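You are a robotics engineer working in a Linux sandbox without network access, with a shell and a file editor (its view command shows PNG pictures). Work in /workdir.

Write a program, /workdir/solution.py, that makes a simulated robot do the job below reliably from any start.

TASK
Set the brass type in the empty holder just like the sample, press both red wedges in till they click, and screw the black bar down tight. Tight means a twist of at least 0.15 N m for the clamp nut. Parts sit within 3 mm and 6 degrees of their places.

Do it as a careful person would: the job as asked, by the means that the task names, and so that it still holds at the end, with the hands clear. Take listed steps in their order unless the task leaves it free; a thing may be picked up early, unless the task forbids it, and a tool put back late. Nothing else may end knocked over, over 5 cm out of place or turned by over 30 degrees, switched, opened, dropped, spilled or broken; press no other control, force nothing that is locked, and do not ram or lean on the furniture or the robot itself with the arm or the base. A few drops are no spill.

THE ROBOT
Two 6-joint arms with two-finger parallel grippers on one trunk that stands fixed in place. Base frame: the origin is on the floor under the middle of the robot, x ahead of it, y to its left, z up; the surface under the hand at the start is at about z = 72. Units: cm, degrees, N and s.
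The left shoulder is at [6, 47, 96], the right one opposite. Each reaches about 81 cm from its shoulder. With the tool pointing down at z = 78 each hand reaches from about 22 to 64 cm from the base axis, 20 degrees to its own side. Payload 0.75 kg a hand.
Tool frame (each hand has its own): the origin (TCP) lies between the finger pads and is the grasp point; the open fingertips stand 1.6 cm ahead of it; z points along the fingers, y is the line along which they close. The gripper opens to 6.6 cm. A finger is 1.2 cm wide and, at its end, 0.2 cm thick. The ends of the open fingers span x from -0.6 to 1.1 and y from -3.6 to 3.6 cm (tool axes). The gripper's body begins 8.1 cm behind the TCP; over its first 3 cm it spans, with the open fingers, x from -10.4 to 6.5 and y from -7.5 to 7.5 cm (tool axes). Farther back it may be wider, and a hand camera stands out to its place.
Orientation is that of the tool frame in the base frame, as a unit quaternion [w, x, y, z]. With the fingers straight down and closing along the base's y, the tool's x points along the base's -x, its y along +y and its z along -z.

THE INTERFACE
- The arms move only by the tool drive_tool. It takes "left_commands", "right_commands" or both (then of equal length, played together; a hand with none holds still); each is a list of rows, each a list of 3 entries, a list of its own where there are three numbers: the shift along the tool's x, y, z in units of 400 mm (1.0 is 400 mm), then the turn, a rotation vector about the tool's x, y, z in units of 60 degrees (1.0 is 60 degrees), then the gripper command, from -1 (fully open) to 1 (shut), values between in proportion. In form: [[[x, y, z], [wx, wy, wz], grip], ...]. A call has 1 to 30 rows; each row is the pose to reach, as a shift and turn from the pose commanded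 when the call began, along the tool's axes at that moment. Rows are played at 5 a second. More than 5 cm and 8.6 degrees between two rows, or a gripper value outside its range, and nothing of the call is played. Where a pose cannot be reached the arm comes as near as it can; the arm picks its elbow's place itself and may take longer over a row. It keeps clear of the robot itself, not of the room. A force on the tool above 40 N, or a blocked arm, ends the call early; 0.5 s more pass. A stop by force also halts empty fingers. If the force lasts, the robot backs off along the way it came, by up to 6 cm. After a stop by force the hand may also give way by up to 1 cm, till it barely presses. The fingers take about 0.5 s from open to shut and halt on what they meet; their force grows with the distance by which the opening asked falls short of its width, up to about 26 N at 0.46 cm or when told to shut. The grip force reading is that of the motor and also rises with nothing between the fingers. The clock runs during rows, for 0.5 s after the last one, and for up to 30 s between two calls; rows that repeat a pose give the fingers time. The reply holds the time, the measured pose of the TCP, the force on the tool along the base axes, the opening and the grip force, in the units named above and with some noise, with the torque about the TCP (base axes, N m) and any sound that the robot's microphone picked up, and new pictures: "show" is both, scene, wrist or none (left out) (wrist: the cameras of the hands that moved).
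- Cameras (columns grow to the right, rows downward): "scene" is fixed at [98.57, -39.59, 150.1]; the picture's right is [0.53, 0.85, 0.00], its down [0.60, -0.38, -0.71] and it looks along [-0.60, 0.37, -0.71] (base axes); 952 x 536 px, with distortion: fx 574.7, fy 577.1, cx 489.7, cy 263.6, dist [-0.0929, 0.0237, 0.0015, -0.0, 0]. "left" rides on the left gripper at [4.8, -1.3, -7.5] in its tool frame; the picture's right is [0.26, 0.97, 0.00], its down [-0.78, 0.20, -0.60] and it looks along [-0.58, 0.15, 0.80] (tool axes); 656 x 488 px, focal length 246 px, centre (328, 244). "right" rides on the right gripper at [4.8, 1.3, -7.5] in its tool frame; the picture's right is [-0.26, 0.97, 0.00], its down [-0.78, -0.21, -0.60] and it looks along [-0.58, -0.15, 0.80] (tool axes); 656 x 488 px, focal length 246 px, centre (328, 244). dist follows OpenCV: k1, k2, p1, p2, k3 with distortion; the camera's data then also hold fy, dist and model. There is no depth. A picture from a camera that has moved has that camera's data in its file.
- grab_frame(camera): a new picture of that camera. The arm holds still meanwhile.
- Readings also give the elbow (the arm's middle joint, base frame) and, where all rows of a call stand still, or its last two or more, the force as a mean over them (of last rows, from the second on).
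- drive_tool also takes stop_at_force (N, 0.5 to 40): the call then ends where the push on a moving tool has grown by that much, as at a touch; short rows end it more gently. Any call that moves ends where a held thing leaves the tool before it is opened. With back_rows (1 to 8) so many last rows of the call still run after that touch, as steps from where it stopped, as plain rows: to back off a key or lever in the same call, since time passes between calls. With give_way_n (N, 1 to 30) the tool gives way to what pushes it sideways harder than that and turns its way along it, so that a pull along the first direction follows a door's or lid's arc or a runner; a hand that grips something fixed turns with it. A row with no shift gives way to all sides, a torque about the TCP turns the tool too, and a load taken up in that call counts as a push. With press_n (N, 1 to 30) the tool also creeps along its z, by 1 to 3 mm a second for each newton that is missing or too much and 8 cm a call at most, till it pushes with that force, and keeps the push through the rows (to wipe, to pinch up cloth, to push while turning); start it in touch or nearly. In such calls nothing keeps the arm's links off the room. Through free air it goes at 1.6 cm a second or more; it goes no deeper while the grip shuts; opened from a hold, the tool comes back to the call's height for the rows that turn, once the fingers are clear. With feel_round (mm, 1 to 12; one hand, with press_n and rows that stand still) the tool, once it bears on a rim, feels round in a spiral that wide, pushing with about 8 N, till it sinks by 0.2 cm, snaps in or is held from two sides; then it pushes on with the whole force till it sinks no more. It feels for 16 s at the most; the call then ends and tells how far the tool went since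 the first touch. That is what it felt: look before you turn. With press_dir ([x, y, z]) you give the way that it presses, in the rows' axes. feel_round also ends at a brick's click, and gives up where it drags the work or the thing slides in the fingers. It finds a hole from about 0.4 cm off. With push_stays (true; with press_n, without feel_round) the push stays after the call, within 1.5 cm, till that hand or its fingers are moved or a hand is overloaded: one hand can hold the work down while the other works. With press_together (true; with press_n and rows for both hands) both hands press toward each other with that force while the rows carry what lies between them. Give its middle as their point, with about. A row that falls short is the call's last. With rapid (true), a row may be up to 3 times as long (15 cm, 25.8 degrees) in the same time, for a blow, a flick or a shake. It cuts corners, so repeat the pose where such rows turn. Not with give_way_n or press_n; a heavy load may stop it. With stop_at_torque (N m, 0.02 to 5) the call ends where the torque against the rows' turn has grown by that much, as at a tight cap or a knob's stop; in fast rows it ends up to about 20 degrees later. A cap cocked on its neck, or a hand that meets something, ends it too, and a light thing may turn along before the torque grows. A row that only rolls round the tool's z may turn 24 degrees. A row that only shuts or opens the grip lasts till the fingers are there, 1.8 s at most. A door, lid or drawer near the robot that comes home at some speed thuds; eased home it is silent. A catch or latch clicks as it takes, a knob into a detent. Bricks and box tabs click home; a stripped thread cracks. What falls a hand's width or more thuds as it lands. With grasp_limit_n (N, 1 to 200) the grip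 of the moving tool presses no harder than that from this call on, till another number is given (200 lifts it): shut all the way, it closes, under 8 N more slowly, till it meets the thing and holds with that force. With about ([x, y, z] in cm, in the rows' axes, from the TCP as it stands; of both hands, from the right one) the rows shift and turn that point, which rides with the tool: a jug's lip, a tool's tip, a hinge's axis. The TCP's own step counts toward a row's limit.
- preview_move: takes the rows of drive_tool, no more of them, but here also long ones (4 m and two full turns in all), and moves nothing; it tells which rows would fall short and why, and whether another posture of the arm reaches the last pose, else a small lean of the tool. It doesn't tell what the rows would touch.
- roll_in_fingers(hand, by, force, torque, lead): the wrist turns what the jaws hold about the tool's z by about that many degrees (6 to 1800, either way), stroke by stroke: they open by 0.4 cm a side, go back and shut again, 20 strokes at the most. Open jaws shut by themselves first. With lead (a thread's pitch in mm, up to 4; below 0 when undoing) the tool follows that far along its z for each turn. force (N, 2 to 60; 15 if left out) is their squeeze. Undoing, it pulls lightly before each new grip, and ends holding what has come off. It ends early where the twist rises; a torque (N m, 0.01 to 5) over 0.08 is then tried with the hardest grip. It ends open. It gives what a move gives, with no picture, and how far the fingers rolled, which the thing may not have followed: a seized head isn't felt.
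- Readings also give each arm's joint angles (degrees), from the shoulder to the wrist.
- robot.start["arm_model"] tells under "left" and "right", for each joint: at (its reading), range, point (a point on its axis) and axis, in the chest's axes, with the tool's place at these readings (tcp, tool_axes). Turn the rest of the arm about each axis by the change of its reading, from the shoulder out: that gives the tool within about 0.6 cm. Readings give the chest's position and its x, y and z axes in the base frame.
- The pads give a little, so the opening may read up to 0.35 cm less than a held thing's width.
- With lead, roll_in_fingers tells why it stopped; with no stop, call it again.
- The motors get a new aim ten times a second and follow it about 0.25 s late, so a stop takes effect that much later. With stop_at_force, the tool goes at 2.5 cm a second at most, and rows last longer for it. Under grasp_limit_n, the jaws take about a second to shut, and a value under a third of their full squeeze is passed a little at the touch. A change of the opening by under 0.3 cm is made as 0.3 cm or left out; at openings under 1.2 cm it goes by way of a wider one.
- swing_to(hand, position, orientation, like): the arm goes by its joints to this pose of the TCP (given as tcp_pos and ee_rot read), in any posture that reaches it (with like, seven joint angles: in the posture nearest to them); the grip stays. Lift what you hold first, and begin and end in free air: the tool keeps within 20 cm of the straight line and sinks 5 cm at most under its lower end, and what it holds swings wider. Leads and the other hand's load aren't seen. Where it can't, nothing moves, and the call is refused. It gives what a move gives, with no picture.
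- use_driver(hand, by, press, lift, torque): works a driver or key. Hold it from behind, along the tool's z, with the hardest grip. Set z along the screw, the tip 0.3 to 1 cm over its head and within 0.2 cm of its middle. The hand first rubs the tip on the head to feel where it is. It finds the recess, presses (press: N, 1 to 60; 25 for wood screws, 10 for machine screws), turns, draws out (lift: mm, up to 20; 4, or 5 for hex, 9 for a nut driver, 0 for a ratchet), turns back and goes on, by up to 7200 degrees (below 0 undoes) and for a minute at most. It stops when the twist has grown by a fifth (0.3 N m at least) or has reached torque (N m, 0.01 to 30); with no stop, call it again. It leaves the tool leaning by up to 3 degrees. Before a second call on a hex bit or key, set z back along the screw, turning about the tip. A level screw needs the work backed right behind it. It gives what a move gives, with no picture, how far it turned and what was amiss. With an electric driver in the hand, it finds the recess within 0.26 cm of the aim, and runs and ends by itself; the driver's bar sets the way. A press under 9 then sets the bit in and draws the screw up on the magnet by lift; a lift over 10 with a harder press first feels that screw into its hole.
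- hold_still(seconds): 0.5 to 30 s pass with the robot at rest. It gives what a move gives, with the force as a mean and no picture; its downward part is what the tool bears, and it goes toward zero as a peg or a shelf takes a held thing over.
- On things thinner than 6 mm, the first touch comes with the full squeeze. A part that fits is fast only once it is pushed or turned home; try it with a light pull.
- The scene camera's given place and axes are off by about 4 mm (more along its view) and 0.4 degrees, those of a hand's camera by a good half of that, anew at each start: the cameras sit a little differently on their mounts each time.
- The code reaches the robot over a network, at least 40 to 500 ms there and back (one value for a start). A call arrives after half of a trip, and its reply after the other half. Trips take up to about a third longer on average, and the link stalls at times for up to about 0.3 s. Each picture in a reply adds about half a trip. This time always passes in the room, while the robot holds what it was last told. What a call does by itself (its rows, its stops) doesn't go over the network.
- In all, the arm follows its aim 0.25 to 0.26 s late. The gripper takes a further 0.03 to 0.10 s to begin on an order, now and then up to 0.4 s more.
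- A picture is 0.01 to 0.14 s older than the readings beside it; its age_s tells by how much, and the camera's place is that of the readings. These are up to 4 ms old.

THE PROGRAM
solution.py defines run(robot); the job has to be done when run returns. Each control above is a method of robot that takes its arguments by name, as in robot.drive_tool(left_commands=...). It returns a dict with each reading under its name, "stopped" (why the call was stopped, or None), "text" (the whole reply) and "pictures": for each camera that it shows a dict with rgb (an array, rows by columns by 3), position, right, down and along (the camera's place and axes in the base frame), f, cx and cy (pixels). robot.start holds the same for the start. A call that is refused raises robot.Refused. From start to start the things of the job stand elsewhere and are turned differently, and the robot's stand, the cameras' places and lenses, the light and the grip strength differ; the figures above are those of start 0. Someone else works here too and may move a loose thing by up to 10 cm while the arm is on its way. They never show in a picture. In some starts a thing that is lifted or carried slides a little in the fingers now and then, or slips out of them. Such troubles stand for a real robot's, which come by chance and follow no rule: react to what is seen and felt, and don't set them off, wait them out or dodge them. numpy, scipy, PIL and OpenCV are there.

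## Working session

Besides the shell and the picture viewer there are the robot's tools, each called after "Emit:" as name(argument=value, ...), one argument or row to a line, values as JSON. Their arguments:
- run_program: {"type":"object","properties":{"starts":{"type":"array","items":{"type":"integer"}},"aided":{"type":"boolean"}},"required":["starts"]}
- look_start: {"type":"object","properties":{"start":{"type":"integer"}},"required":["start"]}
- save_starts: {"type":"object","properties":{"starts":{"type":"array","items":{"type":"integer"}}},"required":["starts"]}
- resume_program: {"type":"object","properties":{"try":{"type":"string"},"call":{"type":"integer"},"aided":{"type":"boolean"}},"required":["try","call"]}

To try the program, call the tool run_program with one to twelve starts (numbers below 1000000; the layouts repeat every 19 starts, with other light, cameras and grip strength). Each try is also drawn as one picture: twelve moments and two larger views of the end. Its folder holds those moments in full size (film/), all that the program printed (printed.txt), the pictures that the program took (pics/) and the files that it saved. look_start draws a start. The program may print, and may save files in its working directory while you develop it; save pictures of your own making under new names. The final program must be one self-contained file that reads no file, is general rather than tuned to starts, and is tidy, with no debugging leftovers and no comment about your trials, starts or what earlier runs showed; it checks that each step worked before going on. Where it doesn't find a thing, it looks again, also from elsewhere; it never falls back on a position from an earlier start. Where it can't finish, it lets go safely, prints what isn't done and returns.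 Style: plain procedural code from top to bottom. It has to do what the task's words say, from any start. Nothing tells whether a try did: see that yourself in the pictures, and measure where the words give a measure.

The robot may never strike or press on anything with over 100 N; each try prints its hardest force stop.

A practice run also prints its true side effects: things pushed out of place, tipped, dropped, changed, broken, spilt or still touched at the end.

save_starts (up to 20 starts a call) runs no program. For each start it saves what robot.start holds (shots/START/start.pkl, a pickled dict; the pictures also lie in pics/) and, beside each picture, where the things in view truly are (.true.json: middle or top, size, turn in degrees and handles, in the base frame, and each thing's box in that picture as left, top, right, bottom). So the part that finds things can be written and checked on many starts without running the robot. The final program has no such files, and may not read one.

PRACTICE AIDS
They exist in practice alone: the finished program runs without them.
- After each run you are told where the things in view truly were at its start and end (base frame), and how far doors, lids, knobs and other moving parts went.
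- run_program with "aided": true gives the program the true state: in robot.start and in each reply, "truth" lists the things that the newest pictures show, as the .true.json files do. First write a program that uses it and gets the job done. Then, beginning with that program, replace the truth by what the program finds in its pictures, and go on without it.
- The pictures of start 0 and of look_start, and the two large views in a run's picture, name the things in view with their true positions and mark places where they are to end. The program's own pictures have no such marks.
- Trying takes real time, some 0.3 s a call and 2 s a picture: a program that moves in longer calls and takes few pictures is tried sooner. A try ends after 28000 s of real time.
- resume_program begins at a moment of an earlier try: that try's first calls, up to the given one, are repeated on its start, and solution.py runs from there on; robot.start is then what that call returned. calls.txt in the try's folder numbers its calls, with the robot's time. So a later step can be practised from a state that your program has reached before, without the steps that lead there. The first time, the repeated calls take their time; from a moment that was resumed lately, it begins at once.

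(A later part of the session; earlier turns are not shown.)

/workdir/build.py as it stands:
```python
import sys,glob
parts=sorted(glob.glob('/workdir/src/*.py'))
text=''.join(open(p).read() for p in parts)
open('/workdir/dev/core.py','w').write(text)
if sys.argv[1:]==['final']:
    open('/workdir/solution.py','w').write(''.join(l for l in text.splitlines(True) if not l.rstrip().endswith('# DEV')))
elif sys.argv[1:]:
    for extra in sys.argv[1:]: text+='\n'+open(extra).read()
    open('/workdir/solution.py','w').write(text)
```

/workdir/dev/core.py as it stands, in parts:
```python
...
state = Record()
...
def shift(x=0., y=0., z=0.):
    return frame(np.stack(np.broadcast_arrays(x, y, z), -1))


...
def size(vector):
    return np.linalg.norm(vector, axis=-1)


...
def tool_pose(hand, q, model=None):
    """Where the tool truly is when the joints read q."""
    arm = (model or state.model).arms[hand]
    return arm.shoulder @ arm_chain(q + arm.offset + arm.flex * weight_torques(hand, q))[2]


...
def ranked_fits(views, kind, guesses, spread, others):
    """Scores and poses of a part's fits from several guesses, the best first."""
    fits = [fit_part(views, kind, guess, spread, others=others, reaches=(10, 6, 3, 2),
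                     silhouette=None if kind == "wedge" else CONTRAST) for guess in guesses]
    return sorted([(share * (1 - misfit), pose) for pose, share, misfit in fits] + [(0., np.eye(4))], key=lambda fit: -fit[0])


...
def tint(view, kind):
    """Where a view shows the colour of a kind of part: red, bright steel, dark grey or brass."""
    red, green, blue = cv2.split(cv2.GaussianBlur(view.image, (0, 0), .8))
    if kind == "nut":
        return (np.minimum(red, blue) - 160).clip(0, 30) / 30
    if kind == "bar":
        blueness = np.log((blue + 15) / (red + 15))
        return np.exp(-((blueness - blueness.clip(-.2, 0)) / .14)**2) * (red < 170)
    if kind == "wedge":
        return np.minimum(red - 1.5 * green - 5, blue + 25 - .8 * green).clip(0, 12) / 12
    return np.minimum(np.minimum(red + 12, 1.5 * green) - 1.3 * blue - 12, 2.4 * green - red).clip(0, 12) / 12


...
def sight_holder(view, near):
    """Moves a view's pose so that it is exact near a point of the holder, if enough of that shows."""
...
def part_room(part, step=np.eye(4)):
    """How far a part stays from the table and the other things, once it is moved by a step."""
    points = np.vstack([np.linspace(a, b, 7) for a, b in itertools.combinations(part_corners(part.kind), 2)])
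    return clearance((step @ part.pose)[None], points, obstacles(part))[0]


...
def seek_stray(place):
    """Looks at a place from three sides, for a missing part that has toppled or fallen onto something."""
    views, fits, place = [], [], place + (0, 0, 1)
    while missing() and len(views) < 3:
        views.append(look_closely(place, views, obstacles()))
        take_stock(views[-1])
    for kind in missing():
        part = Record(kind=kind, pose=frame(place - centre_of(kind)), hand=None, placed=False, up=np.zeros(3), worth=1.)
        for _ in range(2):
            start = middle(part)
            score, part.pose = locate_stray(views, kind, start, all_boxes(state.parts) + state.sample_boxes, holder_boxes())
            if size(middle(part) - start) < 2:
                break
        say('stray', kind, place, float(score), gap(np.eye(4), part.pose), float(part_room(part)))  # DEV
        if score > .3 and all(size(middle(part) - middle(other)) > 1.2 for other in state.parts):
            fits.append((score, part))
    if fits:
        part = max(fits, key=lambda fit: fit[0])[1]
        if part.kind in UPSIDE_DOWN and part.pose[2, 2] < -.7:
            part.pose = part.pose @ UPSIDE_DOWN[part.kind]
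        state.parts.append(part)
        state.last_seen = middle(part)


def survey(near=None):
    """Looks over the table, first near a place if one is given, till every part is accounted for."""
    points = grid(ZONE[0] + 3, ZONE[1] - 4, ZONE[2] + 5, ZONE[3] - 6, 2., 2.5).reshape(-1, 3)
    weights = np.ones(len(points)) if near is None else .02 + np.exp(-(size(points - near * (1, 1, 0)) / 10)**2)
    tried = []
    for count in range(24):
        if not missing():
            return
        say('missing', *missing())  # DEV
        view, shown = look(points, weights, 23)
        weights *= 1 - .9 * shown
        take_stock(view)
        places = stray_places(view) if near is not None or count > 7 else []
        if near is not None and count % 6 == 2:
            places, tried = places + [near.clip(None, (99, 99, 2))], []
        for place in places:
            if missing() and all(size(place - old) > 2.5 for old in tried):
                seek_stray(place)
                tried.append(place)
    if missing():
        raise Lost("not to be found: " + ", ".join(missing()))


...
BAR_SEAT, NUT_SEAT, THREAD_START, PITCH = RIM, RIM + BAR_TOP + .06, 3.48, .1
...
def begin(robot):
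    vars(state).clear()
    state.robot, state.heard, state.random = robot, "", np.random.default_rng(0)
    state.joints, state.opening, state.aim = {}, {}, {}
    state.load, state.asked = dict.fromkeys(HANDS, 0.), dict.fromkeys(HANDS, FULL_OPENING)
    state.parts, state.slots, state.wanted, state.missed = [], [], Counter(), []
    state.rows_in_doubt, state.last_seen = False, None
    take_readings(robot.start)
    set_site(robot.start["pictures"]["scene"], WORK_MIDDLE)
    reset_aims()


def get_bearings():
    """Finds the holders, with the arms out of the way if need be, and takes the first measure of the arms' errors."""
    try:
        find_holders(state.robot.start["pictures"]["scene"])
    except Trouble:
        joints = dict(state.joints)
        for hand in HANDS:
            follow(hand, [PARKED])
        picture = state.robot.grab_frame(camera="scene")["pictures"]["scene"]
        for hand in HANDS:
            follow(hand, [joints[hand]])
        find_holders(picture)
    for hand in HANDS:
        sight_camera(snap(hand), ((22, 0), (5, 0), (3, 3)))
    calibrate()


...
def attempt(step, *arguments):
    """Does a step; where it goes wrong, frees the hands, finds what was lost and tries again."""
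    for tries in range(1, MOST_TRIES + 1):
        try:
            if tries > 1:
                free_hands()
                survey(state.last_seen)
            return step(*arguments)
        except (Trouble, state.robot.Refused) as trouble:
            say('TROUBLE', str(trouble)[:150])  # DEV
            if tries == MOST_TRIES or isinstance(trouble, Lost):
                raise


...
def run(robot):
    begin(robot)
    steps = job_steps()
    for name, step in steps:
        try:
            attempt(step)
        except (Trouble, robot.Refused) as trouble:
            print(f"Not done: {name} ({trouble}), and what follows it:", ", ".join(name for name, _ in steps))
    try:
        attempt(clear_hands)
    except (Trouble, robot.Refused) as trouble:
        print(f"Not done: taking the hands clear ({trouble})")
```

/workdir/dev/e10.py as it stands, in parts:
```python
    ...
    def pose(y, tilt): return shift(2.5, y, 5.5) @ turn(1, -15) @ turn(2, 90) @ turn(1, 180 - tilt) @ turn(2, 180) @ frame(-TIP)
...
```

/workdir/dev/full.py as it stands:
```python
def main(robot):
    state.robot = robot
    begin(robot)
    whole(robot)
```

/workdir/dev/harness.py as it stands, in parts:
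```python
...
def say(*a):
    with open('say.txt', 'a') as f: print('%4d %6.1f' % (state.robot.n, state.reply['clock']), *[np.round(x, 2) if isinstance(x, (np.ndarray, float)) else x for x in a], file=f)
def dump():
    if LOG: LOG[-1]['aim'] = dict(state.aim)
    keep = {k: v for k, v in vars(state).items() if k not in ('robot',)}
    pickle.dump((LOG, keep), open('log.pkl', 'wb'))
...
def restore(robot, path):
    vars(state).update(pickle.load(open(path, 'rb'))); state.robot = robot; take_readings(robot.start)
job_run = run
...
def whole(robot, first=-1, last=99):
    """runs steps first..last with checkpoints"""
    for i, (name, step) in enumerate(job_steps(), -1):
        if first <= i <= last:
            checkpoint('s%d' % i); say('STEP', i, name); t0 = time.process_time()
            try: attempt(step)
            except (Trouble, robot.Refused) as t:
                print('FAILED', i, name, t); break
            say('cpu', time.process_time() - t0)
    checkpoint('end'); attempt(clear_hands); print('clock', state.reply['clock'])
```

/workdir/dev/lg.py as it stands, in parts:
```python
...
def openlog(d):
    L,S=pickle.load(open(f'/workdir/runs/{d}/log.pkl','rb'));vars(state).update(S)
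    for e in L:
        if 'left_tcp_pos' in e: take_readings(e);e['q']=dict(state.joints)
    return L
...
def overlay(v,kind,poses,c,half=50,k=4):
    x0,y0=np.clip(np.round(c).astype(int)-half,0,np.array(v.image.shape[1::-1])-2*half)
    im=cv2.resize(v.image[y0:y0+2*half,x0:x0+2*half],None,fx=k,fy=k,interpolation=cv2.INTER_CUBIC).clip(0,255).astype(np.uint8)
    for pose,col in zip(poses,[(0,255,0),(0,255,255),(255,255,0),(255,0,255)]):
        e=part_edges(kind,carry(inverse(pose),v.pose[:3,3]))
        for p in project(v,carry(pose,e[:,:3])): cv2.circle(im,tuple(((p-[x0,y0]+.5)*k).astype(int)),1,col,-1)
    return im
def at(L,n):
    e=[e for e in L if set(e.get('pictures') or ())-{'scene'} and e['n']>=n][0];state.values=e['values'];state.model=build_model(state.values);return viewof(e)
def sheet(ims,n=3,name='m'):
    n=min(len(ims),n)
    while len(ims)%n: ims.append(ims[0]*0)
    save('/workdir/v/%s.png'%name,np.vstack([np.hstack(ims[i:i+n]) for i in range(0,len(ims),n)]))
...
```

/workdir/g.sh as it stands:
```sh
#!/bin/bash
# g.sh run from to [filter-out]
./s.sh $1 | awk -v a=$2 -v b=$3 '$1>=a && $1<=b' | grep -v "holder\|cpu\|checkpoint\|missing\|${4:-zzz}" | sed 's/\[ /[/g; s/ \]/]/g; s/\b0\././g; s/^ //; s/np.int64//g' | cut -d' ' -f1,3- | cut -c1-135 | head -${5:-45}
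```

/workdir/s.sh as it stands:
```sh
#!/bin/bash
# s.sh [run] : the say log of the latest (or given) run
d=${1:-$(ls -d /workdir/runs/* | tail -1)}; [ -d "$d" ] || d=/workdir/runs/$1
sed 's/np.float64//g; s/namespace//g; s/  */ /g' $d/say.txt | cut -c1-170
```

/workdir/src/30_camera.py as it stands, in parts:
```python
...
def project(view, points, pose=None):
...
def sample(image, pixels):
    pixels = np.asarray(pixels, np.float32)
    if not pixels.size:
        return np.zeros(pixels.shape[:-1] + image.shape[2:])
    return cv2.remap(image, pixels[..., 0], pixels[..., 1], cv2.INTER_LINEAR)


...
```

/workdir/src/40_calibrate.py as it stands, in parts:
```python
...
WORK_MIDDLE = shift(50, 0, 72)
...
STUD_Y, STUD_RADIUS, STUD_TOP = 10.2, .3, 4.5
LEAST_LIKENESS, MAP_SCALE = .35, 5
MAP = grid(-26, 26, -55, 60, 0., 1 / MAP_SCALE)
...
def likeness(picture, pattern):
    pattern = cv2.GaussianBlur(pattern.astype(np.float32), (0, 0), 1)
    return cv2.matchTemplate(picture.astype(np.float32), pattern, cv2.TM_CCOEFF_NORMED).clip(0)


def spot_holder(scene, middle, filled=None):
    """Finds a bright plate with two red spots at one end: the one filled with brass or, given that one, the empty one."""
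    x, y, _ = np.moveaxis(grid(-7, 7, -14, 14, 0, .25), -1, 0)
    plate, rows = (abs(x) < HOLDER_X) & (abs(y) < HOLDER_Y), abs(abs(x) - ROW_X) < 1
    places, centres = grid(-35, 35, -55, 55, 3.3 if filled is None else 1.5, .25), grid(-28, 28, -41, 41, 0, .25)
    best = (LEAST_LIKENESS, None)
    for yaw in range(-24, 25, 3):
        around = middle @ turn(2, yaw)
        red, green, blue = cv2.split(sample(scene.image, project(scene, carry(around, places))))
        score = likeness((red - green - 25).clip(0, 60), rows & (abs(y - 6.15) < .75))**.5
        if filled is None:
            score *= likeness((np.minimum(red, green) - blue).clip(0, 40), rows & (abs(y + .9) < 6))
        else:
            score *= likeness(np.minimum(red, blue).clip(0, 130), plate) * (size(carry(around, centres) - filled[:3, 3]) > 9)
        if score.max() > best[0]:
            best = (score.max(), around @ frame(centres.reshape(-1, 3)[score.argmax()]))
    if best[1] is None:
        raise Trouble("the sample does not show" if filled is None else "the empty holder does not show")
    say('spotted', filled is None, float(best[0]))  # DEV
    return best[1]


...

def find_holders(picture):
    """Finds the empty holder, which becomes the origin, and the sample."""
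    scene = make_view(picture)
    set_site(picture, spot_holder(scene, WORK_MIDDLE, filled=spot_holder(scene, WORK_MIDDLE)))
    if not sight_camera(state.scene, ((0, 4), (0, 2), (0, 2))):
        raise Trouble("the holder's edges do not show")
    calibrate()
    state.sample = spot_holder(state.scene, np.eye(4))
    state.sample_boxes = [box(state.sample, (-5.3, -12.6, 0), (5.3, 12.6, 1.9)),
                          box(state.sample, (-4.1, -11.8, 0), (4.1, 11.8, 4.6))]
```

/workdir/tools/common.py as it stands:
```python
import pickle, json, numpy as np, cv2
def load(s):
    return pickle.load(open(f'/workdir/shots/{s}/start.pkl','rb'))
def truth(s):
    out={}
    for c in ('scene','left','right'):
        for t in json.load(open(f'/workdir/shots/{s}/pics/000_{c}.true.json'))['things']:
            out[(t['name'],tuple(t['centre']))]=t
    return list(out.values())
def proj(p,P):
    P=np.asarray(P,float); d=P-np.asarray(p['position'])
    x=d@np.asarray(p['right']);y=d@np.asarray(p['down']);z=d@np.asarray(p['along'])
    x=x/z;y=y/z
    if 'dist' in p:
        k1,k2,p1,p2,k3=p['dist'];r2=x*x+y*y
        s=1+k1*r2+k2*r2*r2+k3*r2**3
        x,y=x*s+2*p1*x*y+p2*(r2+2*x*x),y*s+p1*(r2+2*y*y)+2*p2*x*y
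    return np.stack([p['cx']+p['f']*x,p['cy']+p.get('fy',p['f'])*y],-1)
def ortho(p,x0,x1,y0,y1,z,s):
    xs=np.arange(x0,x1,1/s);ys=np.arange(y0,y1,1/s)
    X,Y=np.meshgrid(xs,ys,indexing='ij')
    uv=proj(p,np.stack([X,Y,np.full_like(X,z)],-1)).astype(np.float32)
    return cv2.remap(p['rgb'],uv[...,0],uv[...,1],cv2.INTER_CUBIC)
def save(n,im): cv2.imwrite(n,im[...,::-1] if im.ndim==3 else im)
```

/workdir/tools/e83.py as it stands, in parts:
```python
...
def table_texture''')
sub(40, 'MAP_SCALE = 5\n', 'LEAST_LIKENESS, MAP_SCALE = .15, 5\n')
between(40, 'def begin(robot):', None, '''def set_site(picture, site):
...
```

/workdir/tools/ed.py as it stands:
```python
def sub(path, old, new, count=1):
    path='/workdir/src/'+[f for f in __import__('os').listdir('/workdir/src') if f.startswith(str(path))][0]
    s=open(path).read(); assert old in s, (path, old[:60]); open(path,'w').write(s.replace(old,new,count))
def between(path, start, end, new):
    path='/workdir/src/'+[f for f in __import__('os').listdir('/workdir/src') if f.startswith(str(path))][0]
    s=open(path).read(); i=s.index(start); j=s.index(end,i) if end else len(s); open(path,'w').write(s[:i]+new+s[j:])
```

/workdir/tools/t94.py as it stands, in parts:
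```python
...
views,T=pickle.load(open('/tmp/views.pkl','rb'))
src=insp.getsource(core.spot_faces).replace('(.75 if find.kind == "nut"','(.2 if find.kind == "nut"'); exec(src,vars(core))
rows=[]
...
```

```bash
cd /workdir/tools && cat > e_3.py <<'EOF'
from ed import *
sub(50, "* (red < 170)", "* (red < 245)")
sub(50, '(.75 if find.kind == "nut"', '(.52 if find.kind == "nut"')
sub(60, "if score > .3 and all(", "if score > .3 and part_room(part) > -.6 and all(")
sub(60, "near is not None or count > 7", "near is not None or count > 11")
sub(40, "LEAST_LIKENESS, MAP_SCALE = .35, 5", "MAP_SCALE = 5")
sub(40, "def spot_holder(scene, middle, filled=None):", "def spot_holder(scene, middle, least, filled=None):")
sub(40, "best = (LEAST_LIKENESS, None)", "best = (least, None)")
sub(40, '''def find_holders(picture):
    """Finds the empty holder, which becomes the origin, and the sample."""''', '''def find_holders(picture, least):
    """Finds the empty holder, which becomes the origin, and the sample. Both must show with a least likeness."""''')
sub(40, "spot_holder(scene, WORK_MIDDLE, filled=spot_holder(scene, WORK_MIDDLE))", "spot_holder(scene, WORK_MIDDLE, least, filled=spot_holder(scene, WORK_MIDDLE, least))")
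sub(40, "spot_holder(state.scene, np.eye(4))", "spot_holder(state.scene, np.eye(4), least)")
sub(95, 'find_holders(state.robot.start["pictures"]["scene"])', 'find_holders(state.robot.start["pictures"]["scene"], .45)')
sub(95, "find_holders(picture)", "find_holders(picture, .3)")
sub(95, """    state.robot, state.heard, state.random = robot, "", np.random.default_rng(0)
""", """    state.robot, state.heard, state.random = robot, "", np.random.default_rng(0)
    state.faults = (Trouble, robot.Refused, ValueError, IndexError, cv2.error)
""")
sub(95, "except (Trouble, state.robot.Refused) as trouble:", "except state.faults as trouble:")
sub(95, "except (Trouble, robot.Refused) as trouble:", "except state.faults as trouble:", 2)
sub(95, "say('TROUBLE', str(trouble)[:150])", "say('TROUBLE', str(trouble)[:150], '' if isinstance(trouble, Trouble) else 'FAULT ' + traceback.format_exc()[-700:])")
EOF
python e_3.py && cd .. && sed -i "s/if k not in ('robot',)/if k not in ('robot', 'faults')/; s/state.robot = robot; take_readings(robot.start)/state.robot = robot; state.faults = (Trouble, robot.Refused); take_readings(robot.start)/; s/except (Trouble, robot.Refused) as t:/except state.faults as t:/" dev/harness.py && ./g.sh 065_start1030 290 400 "settled" 50; ./g.sh 065_start1031 400 430 "settled" 50; ./g.sh 065_start1031 25 45 "settled" 50; grep -h "nut height" runs/065*/say.txt | awk '{printf "%s/%s ",$5,$6}'; echo; grep -h "in hand nut\|in hand bar" runs/065_start1026/say.txt | cut -c1-50
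```

```text
290 press 15 [-.09 .08 -.12] [.84 -1.16] 51.22 
291 press 18 [-.09 .08 -.13] [1.29 -1.55] 51.24 
292 press 21 [-.1 .09 -.12] [1.72 -1.93] 51.01 
293 press 24 [-.09 .1 -.12] [2.2 -2.37] 50.98 
294 press 26 [-.11 .09 -.12] [2.66 -2.85] 51.06 
295 press 28 [-.11 .09 -.12] [3.22 -3.32] 50.94 
299 inspected wedge .4 [-.01 .05 -.03] .57 [.1 -.1 2.1 -177.8 -5.2 .6]
302 inspected wedge .28 [-.02 .08 -.08] .55 [.1 -. 2.3 -177.8 -4.4 2.4]
304 inspected wedge .64 [.04 -.03 -.09] .7 [. .1 -.1 6.2 .5 2.8]
305 centred .55 [.6 -.18 .33 2.83 -17.99 .67]
305 shove options 1084
305 finger left 5.29 tilt 37.5 [-27.55 59.74 59.09 -37.93 61.82 -110.68]
311 shoved [-.01 .11 -.33]
315 centred .51 [.07 .01 -.03 4.03 .14 4.96]
318 rows in doubt
318 finger left .63 tilt 22.5 [-34.82 51.15 68.1 -19.26 51.4 -20.6]
324 press 3 [-.08 .09 -.14] [. .] 51.18 
325 press 7 [-.08 .1 -.15] [.38 -.46] 51.16 
326 press 11 [-.11 .12 -.14] [.79 -.95] 51.24 
327 press 15 [-.11 .12 -.16] [1.35 -1.55] 51.19 
328 press 18 [-.11 .12 -.16] [1.9 -2.14] 51.19 
329 press 21 [-.1 .11 -.16] [2.44 -2.72] 51.32 
330 press 24 [-.1 .12 -.17] [2.96 -3.29] 51.29 
331 press 26 [-.09 .12 -.17] [3.44 -3.87] 51.29 
332 press 28 [-.09 .1 -.17] [3.87 -4.45] 51.25 
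336 inspected wedge .39 [-.02 .03 -.03] .64 [.1 -.1 2.1 -178.2 -5.1 1.1]
339 inspected wedge .4 [-.02 . -.13] .47 [. -. 2.2 -176.2 -4.3 2.3]
341 inspected wedge .44 [.03 -.03 -.12] .54 [. .1 -.1 6.1 -.3 4.4]
341 TROUBLE the wedge does not stand in its gap
343 plan wedge left 4.98 [2.55 6.18 1.1 4.99 4.52 -85.56] tilt 1.5 w 2.1 [-13. 14. . . . 180.]
351 in hand wedge .43 2.02 [.21 . -.39 . .03 .01]
368 plan wedge right 6.28 [-15.39 -17.21 .8 78.83 -62.54 78.95] tilt .07 w 2.1 [-13. -3.2 .8 -69.28 -69.28 -69.28]
377 in hand wedge .49 2.02 [-.05 -.12 .03 -.03 .1 .08]
380 plan wedge left 2.67 [-12.93 -3.23 .8 -69.28 -69.28 -69.28] tilt 52.5 w 2.1 False
388 in hand wedge .67 2.02 [-.05 -.1 .03 -.03 -.09 -.04]
388 way 6 [2.54 6.12 1.4 . . 90.] .71
390 packed [-.06 -.17 .81 .11 .19 .06]
392 in hand wedge .74 2.02 [.01 .05 -.03 -. -.08 .01]
394 pushed [-.11 .03 -.06]
395 lowered [-.11 .02 -.05] [-.01 -.01 1.]
405 inspected bar .83 [-. .06 -.] .83 [-. .1 . -. 1. -.3]
405 STEP 16 screwing a nut down
405 plan nut right 1.55 [-4.5 -34.16 . -.01 -. -.] tilt 22.5 w 2.16 False
415 TROUBLE the fingers missed the nut
420 plan nut right 1.52 [-4.86 -33.09 . -. -. .03] tilt 22.5 w 2.16 False
428 in hand nut .44 2.08 [-.01 .02 -. .02 -.2 .01]
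428 way 3 [. -10.2 4.5 . . 135.] .81
428 first [. -10.2 4.5] askew 29.99 [35.24 53.47 59.99 20.54 51.43 131.86]
28 STEP 1 making room
28 STEP 2 setting the K
28 plan K left 8.77 [3.89 27.69 . .05 -.05 176.21] tilt 22.5 w 2.9 False
34 TROUBLE the fingers missed the K
39 rows in doubt
39 plan K left 8.25 [3.38 27.32 . .02 -.01 -149.9] tilt 45.0 w 2.9 False
0.27/3.5 0.47/3.48 0.48/3.65 0.79/3.44 0.71/3.45 0.74/3.49 0.75/3.47 0.71/3.46 0.5/3.42 0.82/3.17 0.64/3.47 0.58/3.44 0.42/3.14 0.71/3.43 0.74/3.46 0.74/3.56 0.66/3.47 0.35/3.44 0.59/3.43 0.34/3.41 0.74/3.48 0.66/3.49 
 472 1108.4 in hand bar 0.73 1.54 [-0.04 -0.01  0.
 485 1124.2 in hand bar 0.7 1.54 [-0.03 -0.   -0.0
 497 1166.3 in hand nut 0.5 2.04 [ 0.01  0.04 -0.0
 509 1191.9 in hand nut 0.44 2.04 [-0.13 -0.09 -0.
 522 1207.9 in hand nut 0.47 2.04 [ 0.1   0.12 -0.
 532 1220.7 in hand nut 0.45 2.04 [ 0.02 -0.03 -0.
 635 1486.8 in hand nut 0.52 2.04 [ 0.    0.02 -0.
 646 1524.3 in hand nut 0.43 2.07 [ 0.05  0.    0.
 660 1551.3 in hand nut 0.53 2.09 [-0.02  0.02  0.
```

```bash
cd /workdir && cat > tools/t96.py <<'EOF'
import sys,glob,os; sys.path[:0]=['/workdir/dev']
from lg import *
core.say=lambda *a:None
ims=[]
for d in sorted(glob.glob('/workdir/runs/06[45]*')):
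    name=os.path.basename(d); lines=[l.split() for l in open(d+'/say.txt')]
    hs=[(int(l[0]),float(l[5])) for l in lines if l[2:4]==['nut','height']]
    if not hs: continue
    L=openlog(name)
    for n,z in hs:
        v=at(L,n); state.parts=[p for p in state.parts if p.kind!='nut']
        y=STUD_Y*np.sign(tool_pose(v.hand,v.joints)[1,3]); sight_holder(v,np.array([0,y,3.48]))
        out=[]
        for sp in ((.04,.04,.1,.5,.5,0),(.03,.03,.3,.5,.5,0)):
            fits=[ranked_fits([v],'nut',[shift(0,y,h)],sp,())[0] for h in (NUT_SEAT,THREAD_START)]
            out+=['%.2f/%.2f'%(s,p[2,3]) for s,p in fits]
        eye=v.pose[:3,3]-(0,y,4.7)
        print(name[-4:],z,*out,'slant %.0f'%np.degrees(np.arctan2(size(eye[:2]),eye[2])))
        if z<3.2 or len(ims)<2: ims.append(overlay(v,'nut',[shift(0,y,NUT_SEAT),shift(0,y,THREAD_START)],project(v,np.array([0,y,4.3])),40,4))
sheet(ims,5)
EOF
python build.py; python tools/t96.py
```

```text
1023 2.87 0.63/2.87 0.07/3.48 0.60/2.86 0.10/3.48 slant 48
1023 3.46 0.70/3.40 0.75/3.49 0.75/3.48 0.75/3.48 slant 49
1026 3.5 0.21/3.04 0.27/3.50 0.22/3.21 0.28/3.50 slant 31
1026 3.48 0.26/3.22 0.46/3.47 0.39/3.43 0.48/3.47 slant 36
1027 3.65 0.17/2.72 0.48/3.65 0.18/2.40 0.43/3.82 slant 24
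1027 3.44 0.75/3.18 0.79/3.44 0.80/3.39 0.80/3.42 slant 23
1028 3.45 0.42/3.17 0.71/3.45 0.69/3.39 0.70/3.42 slant 30
1028 3.49 0.53/3.30 0.73/3.49 0.73/3.47 0.73/3.49 slant 36
1029 3.47 0.46/3.22 0.75/3.47 0.73/3.44 0.74/3.46 slant 31
1029 3.46 0.69/3.38 0.71/3.46 0.70/3.45 0.70/3.46 slant 50
1030 3.42 0.44/3.14 0.50/3.42 0.51/3.33 0.53/3.36 slant 26
1030 3.17 0.82/3.17 0.80/3.41 0.82/3.36 0.81/3.39 slant 24
1031 3.47 0.35/3.31 0.64/3.47 0.62/3.45 0.64/3.47 slant 42
1031 3.44 0.33/3.15 0.58/3.44 0.58/3.37 0.58/3.40 slant 24
1032 3.14 0.42/3.14 0.36/3.44 0.34/3.34 0.37/3.41 slant 24
1032 3.43 0.57/3.18 0.71/3.43 0.72/3.38 0.72/3.41 slant 24
1034 3.46 0.45/3.16 0.74/3.46 0.75/3.42 0.74/3.45 slant 25
1034 3.56 0.43/3.21 0.74/3.55 0.74/3.56 0.75/3.60 slant 23
1035 3.47 0.38/3.25 0.66/3.47 0.65/3.44 0.65/3.46 slant 35
1035 3.44 0.22/3.20 0.35/3.44 0.14/3.32 0.33/3.43 slant 49
1036 3.43 0.58/3.16 0.59/3.43 0.63/3.36 0.62/3.39 slant 24
1036 3.41 0.19/3.11 0.34/3.41 0.33/3.30 0.35/3.34 slant 24
1037 3.48 0.44/3.16 0.74/3.48 0.72/3.42 0.73/3.46 slant 26
1037 3.49 0.36/3.17 0.66/3.49 0.64/3.46 0.65/3.49 slant 24
```

View /workdir/v/m.png

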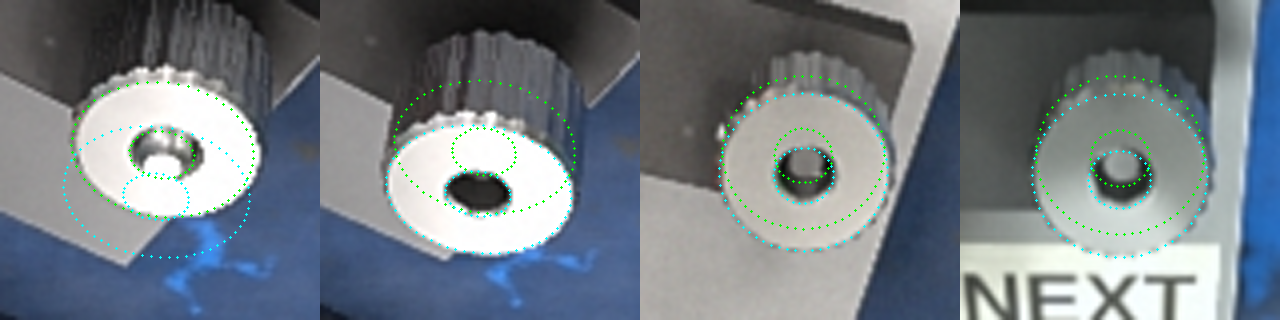

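```bash
cd /workdir/tools && python -c "
from ed import *
sub(90,'(.04, .04, .1, .5, .5, 0)','(.03, .03, .3, .5, .5, 0)')" && cd .. && python build.py dev/harness.py dev/full.py && python -c "import ast;ast.parse(open('solution.py').read())"
```

```text
(no output)
```

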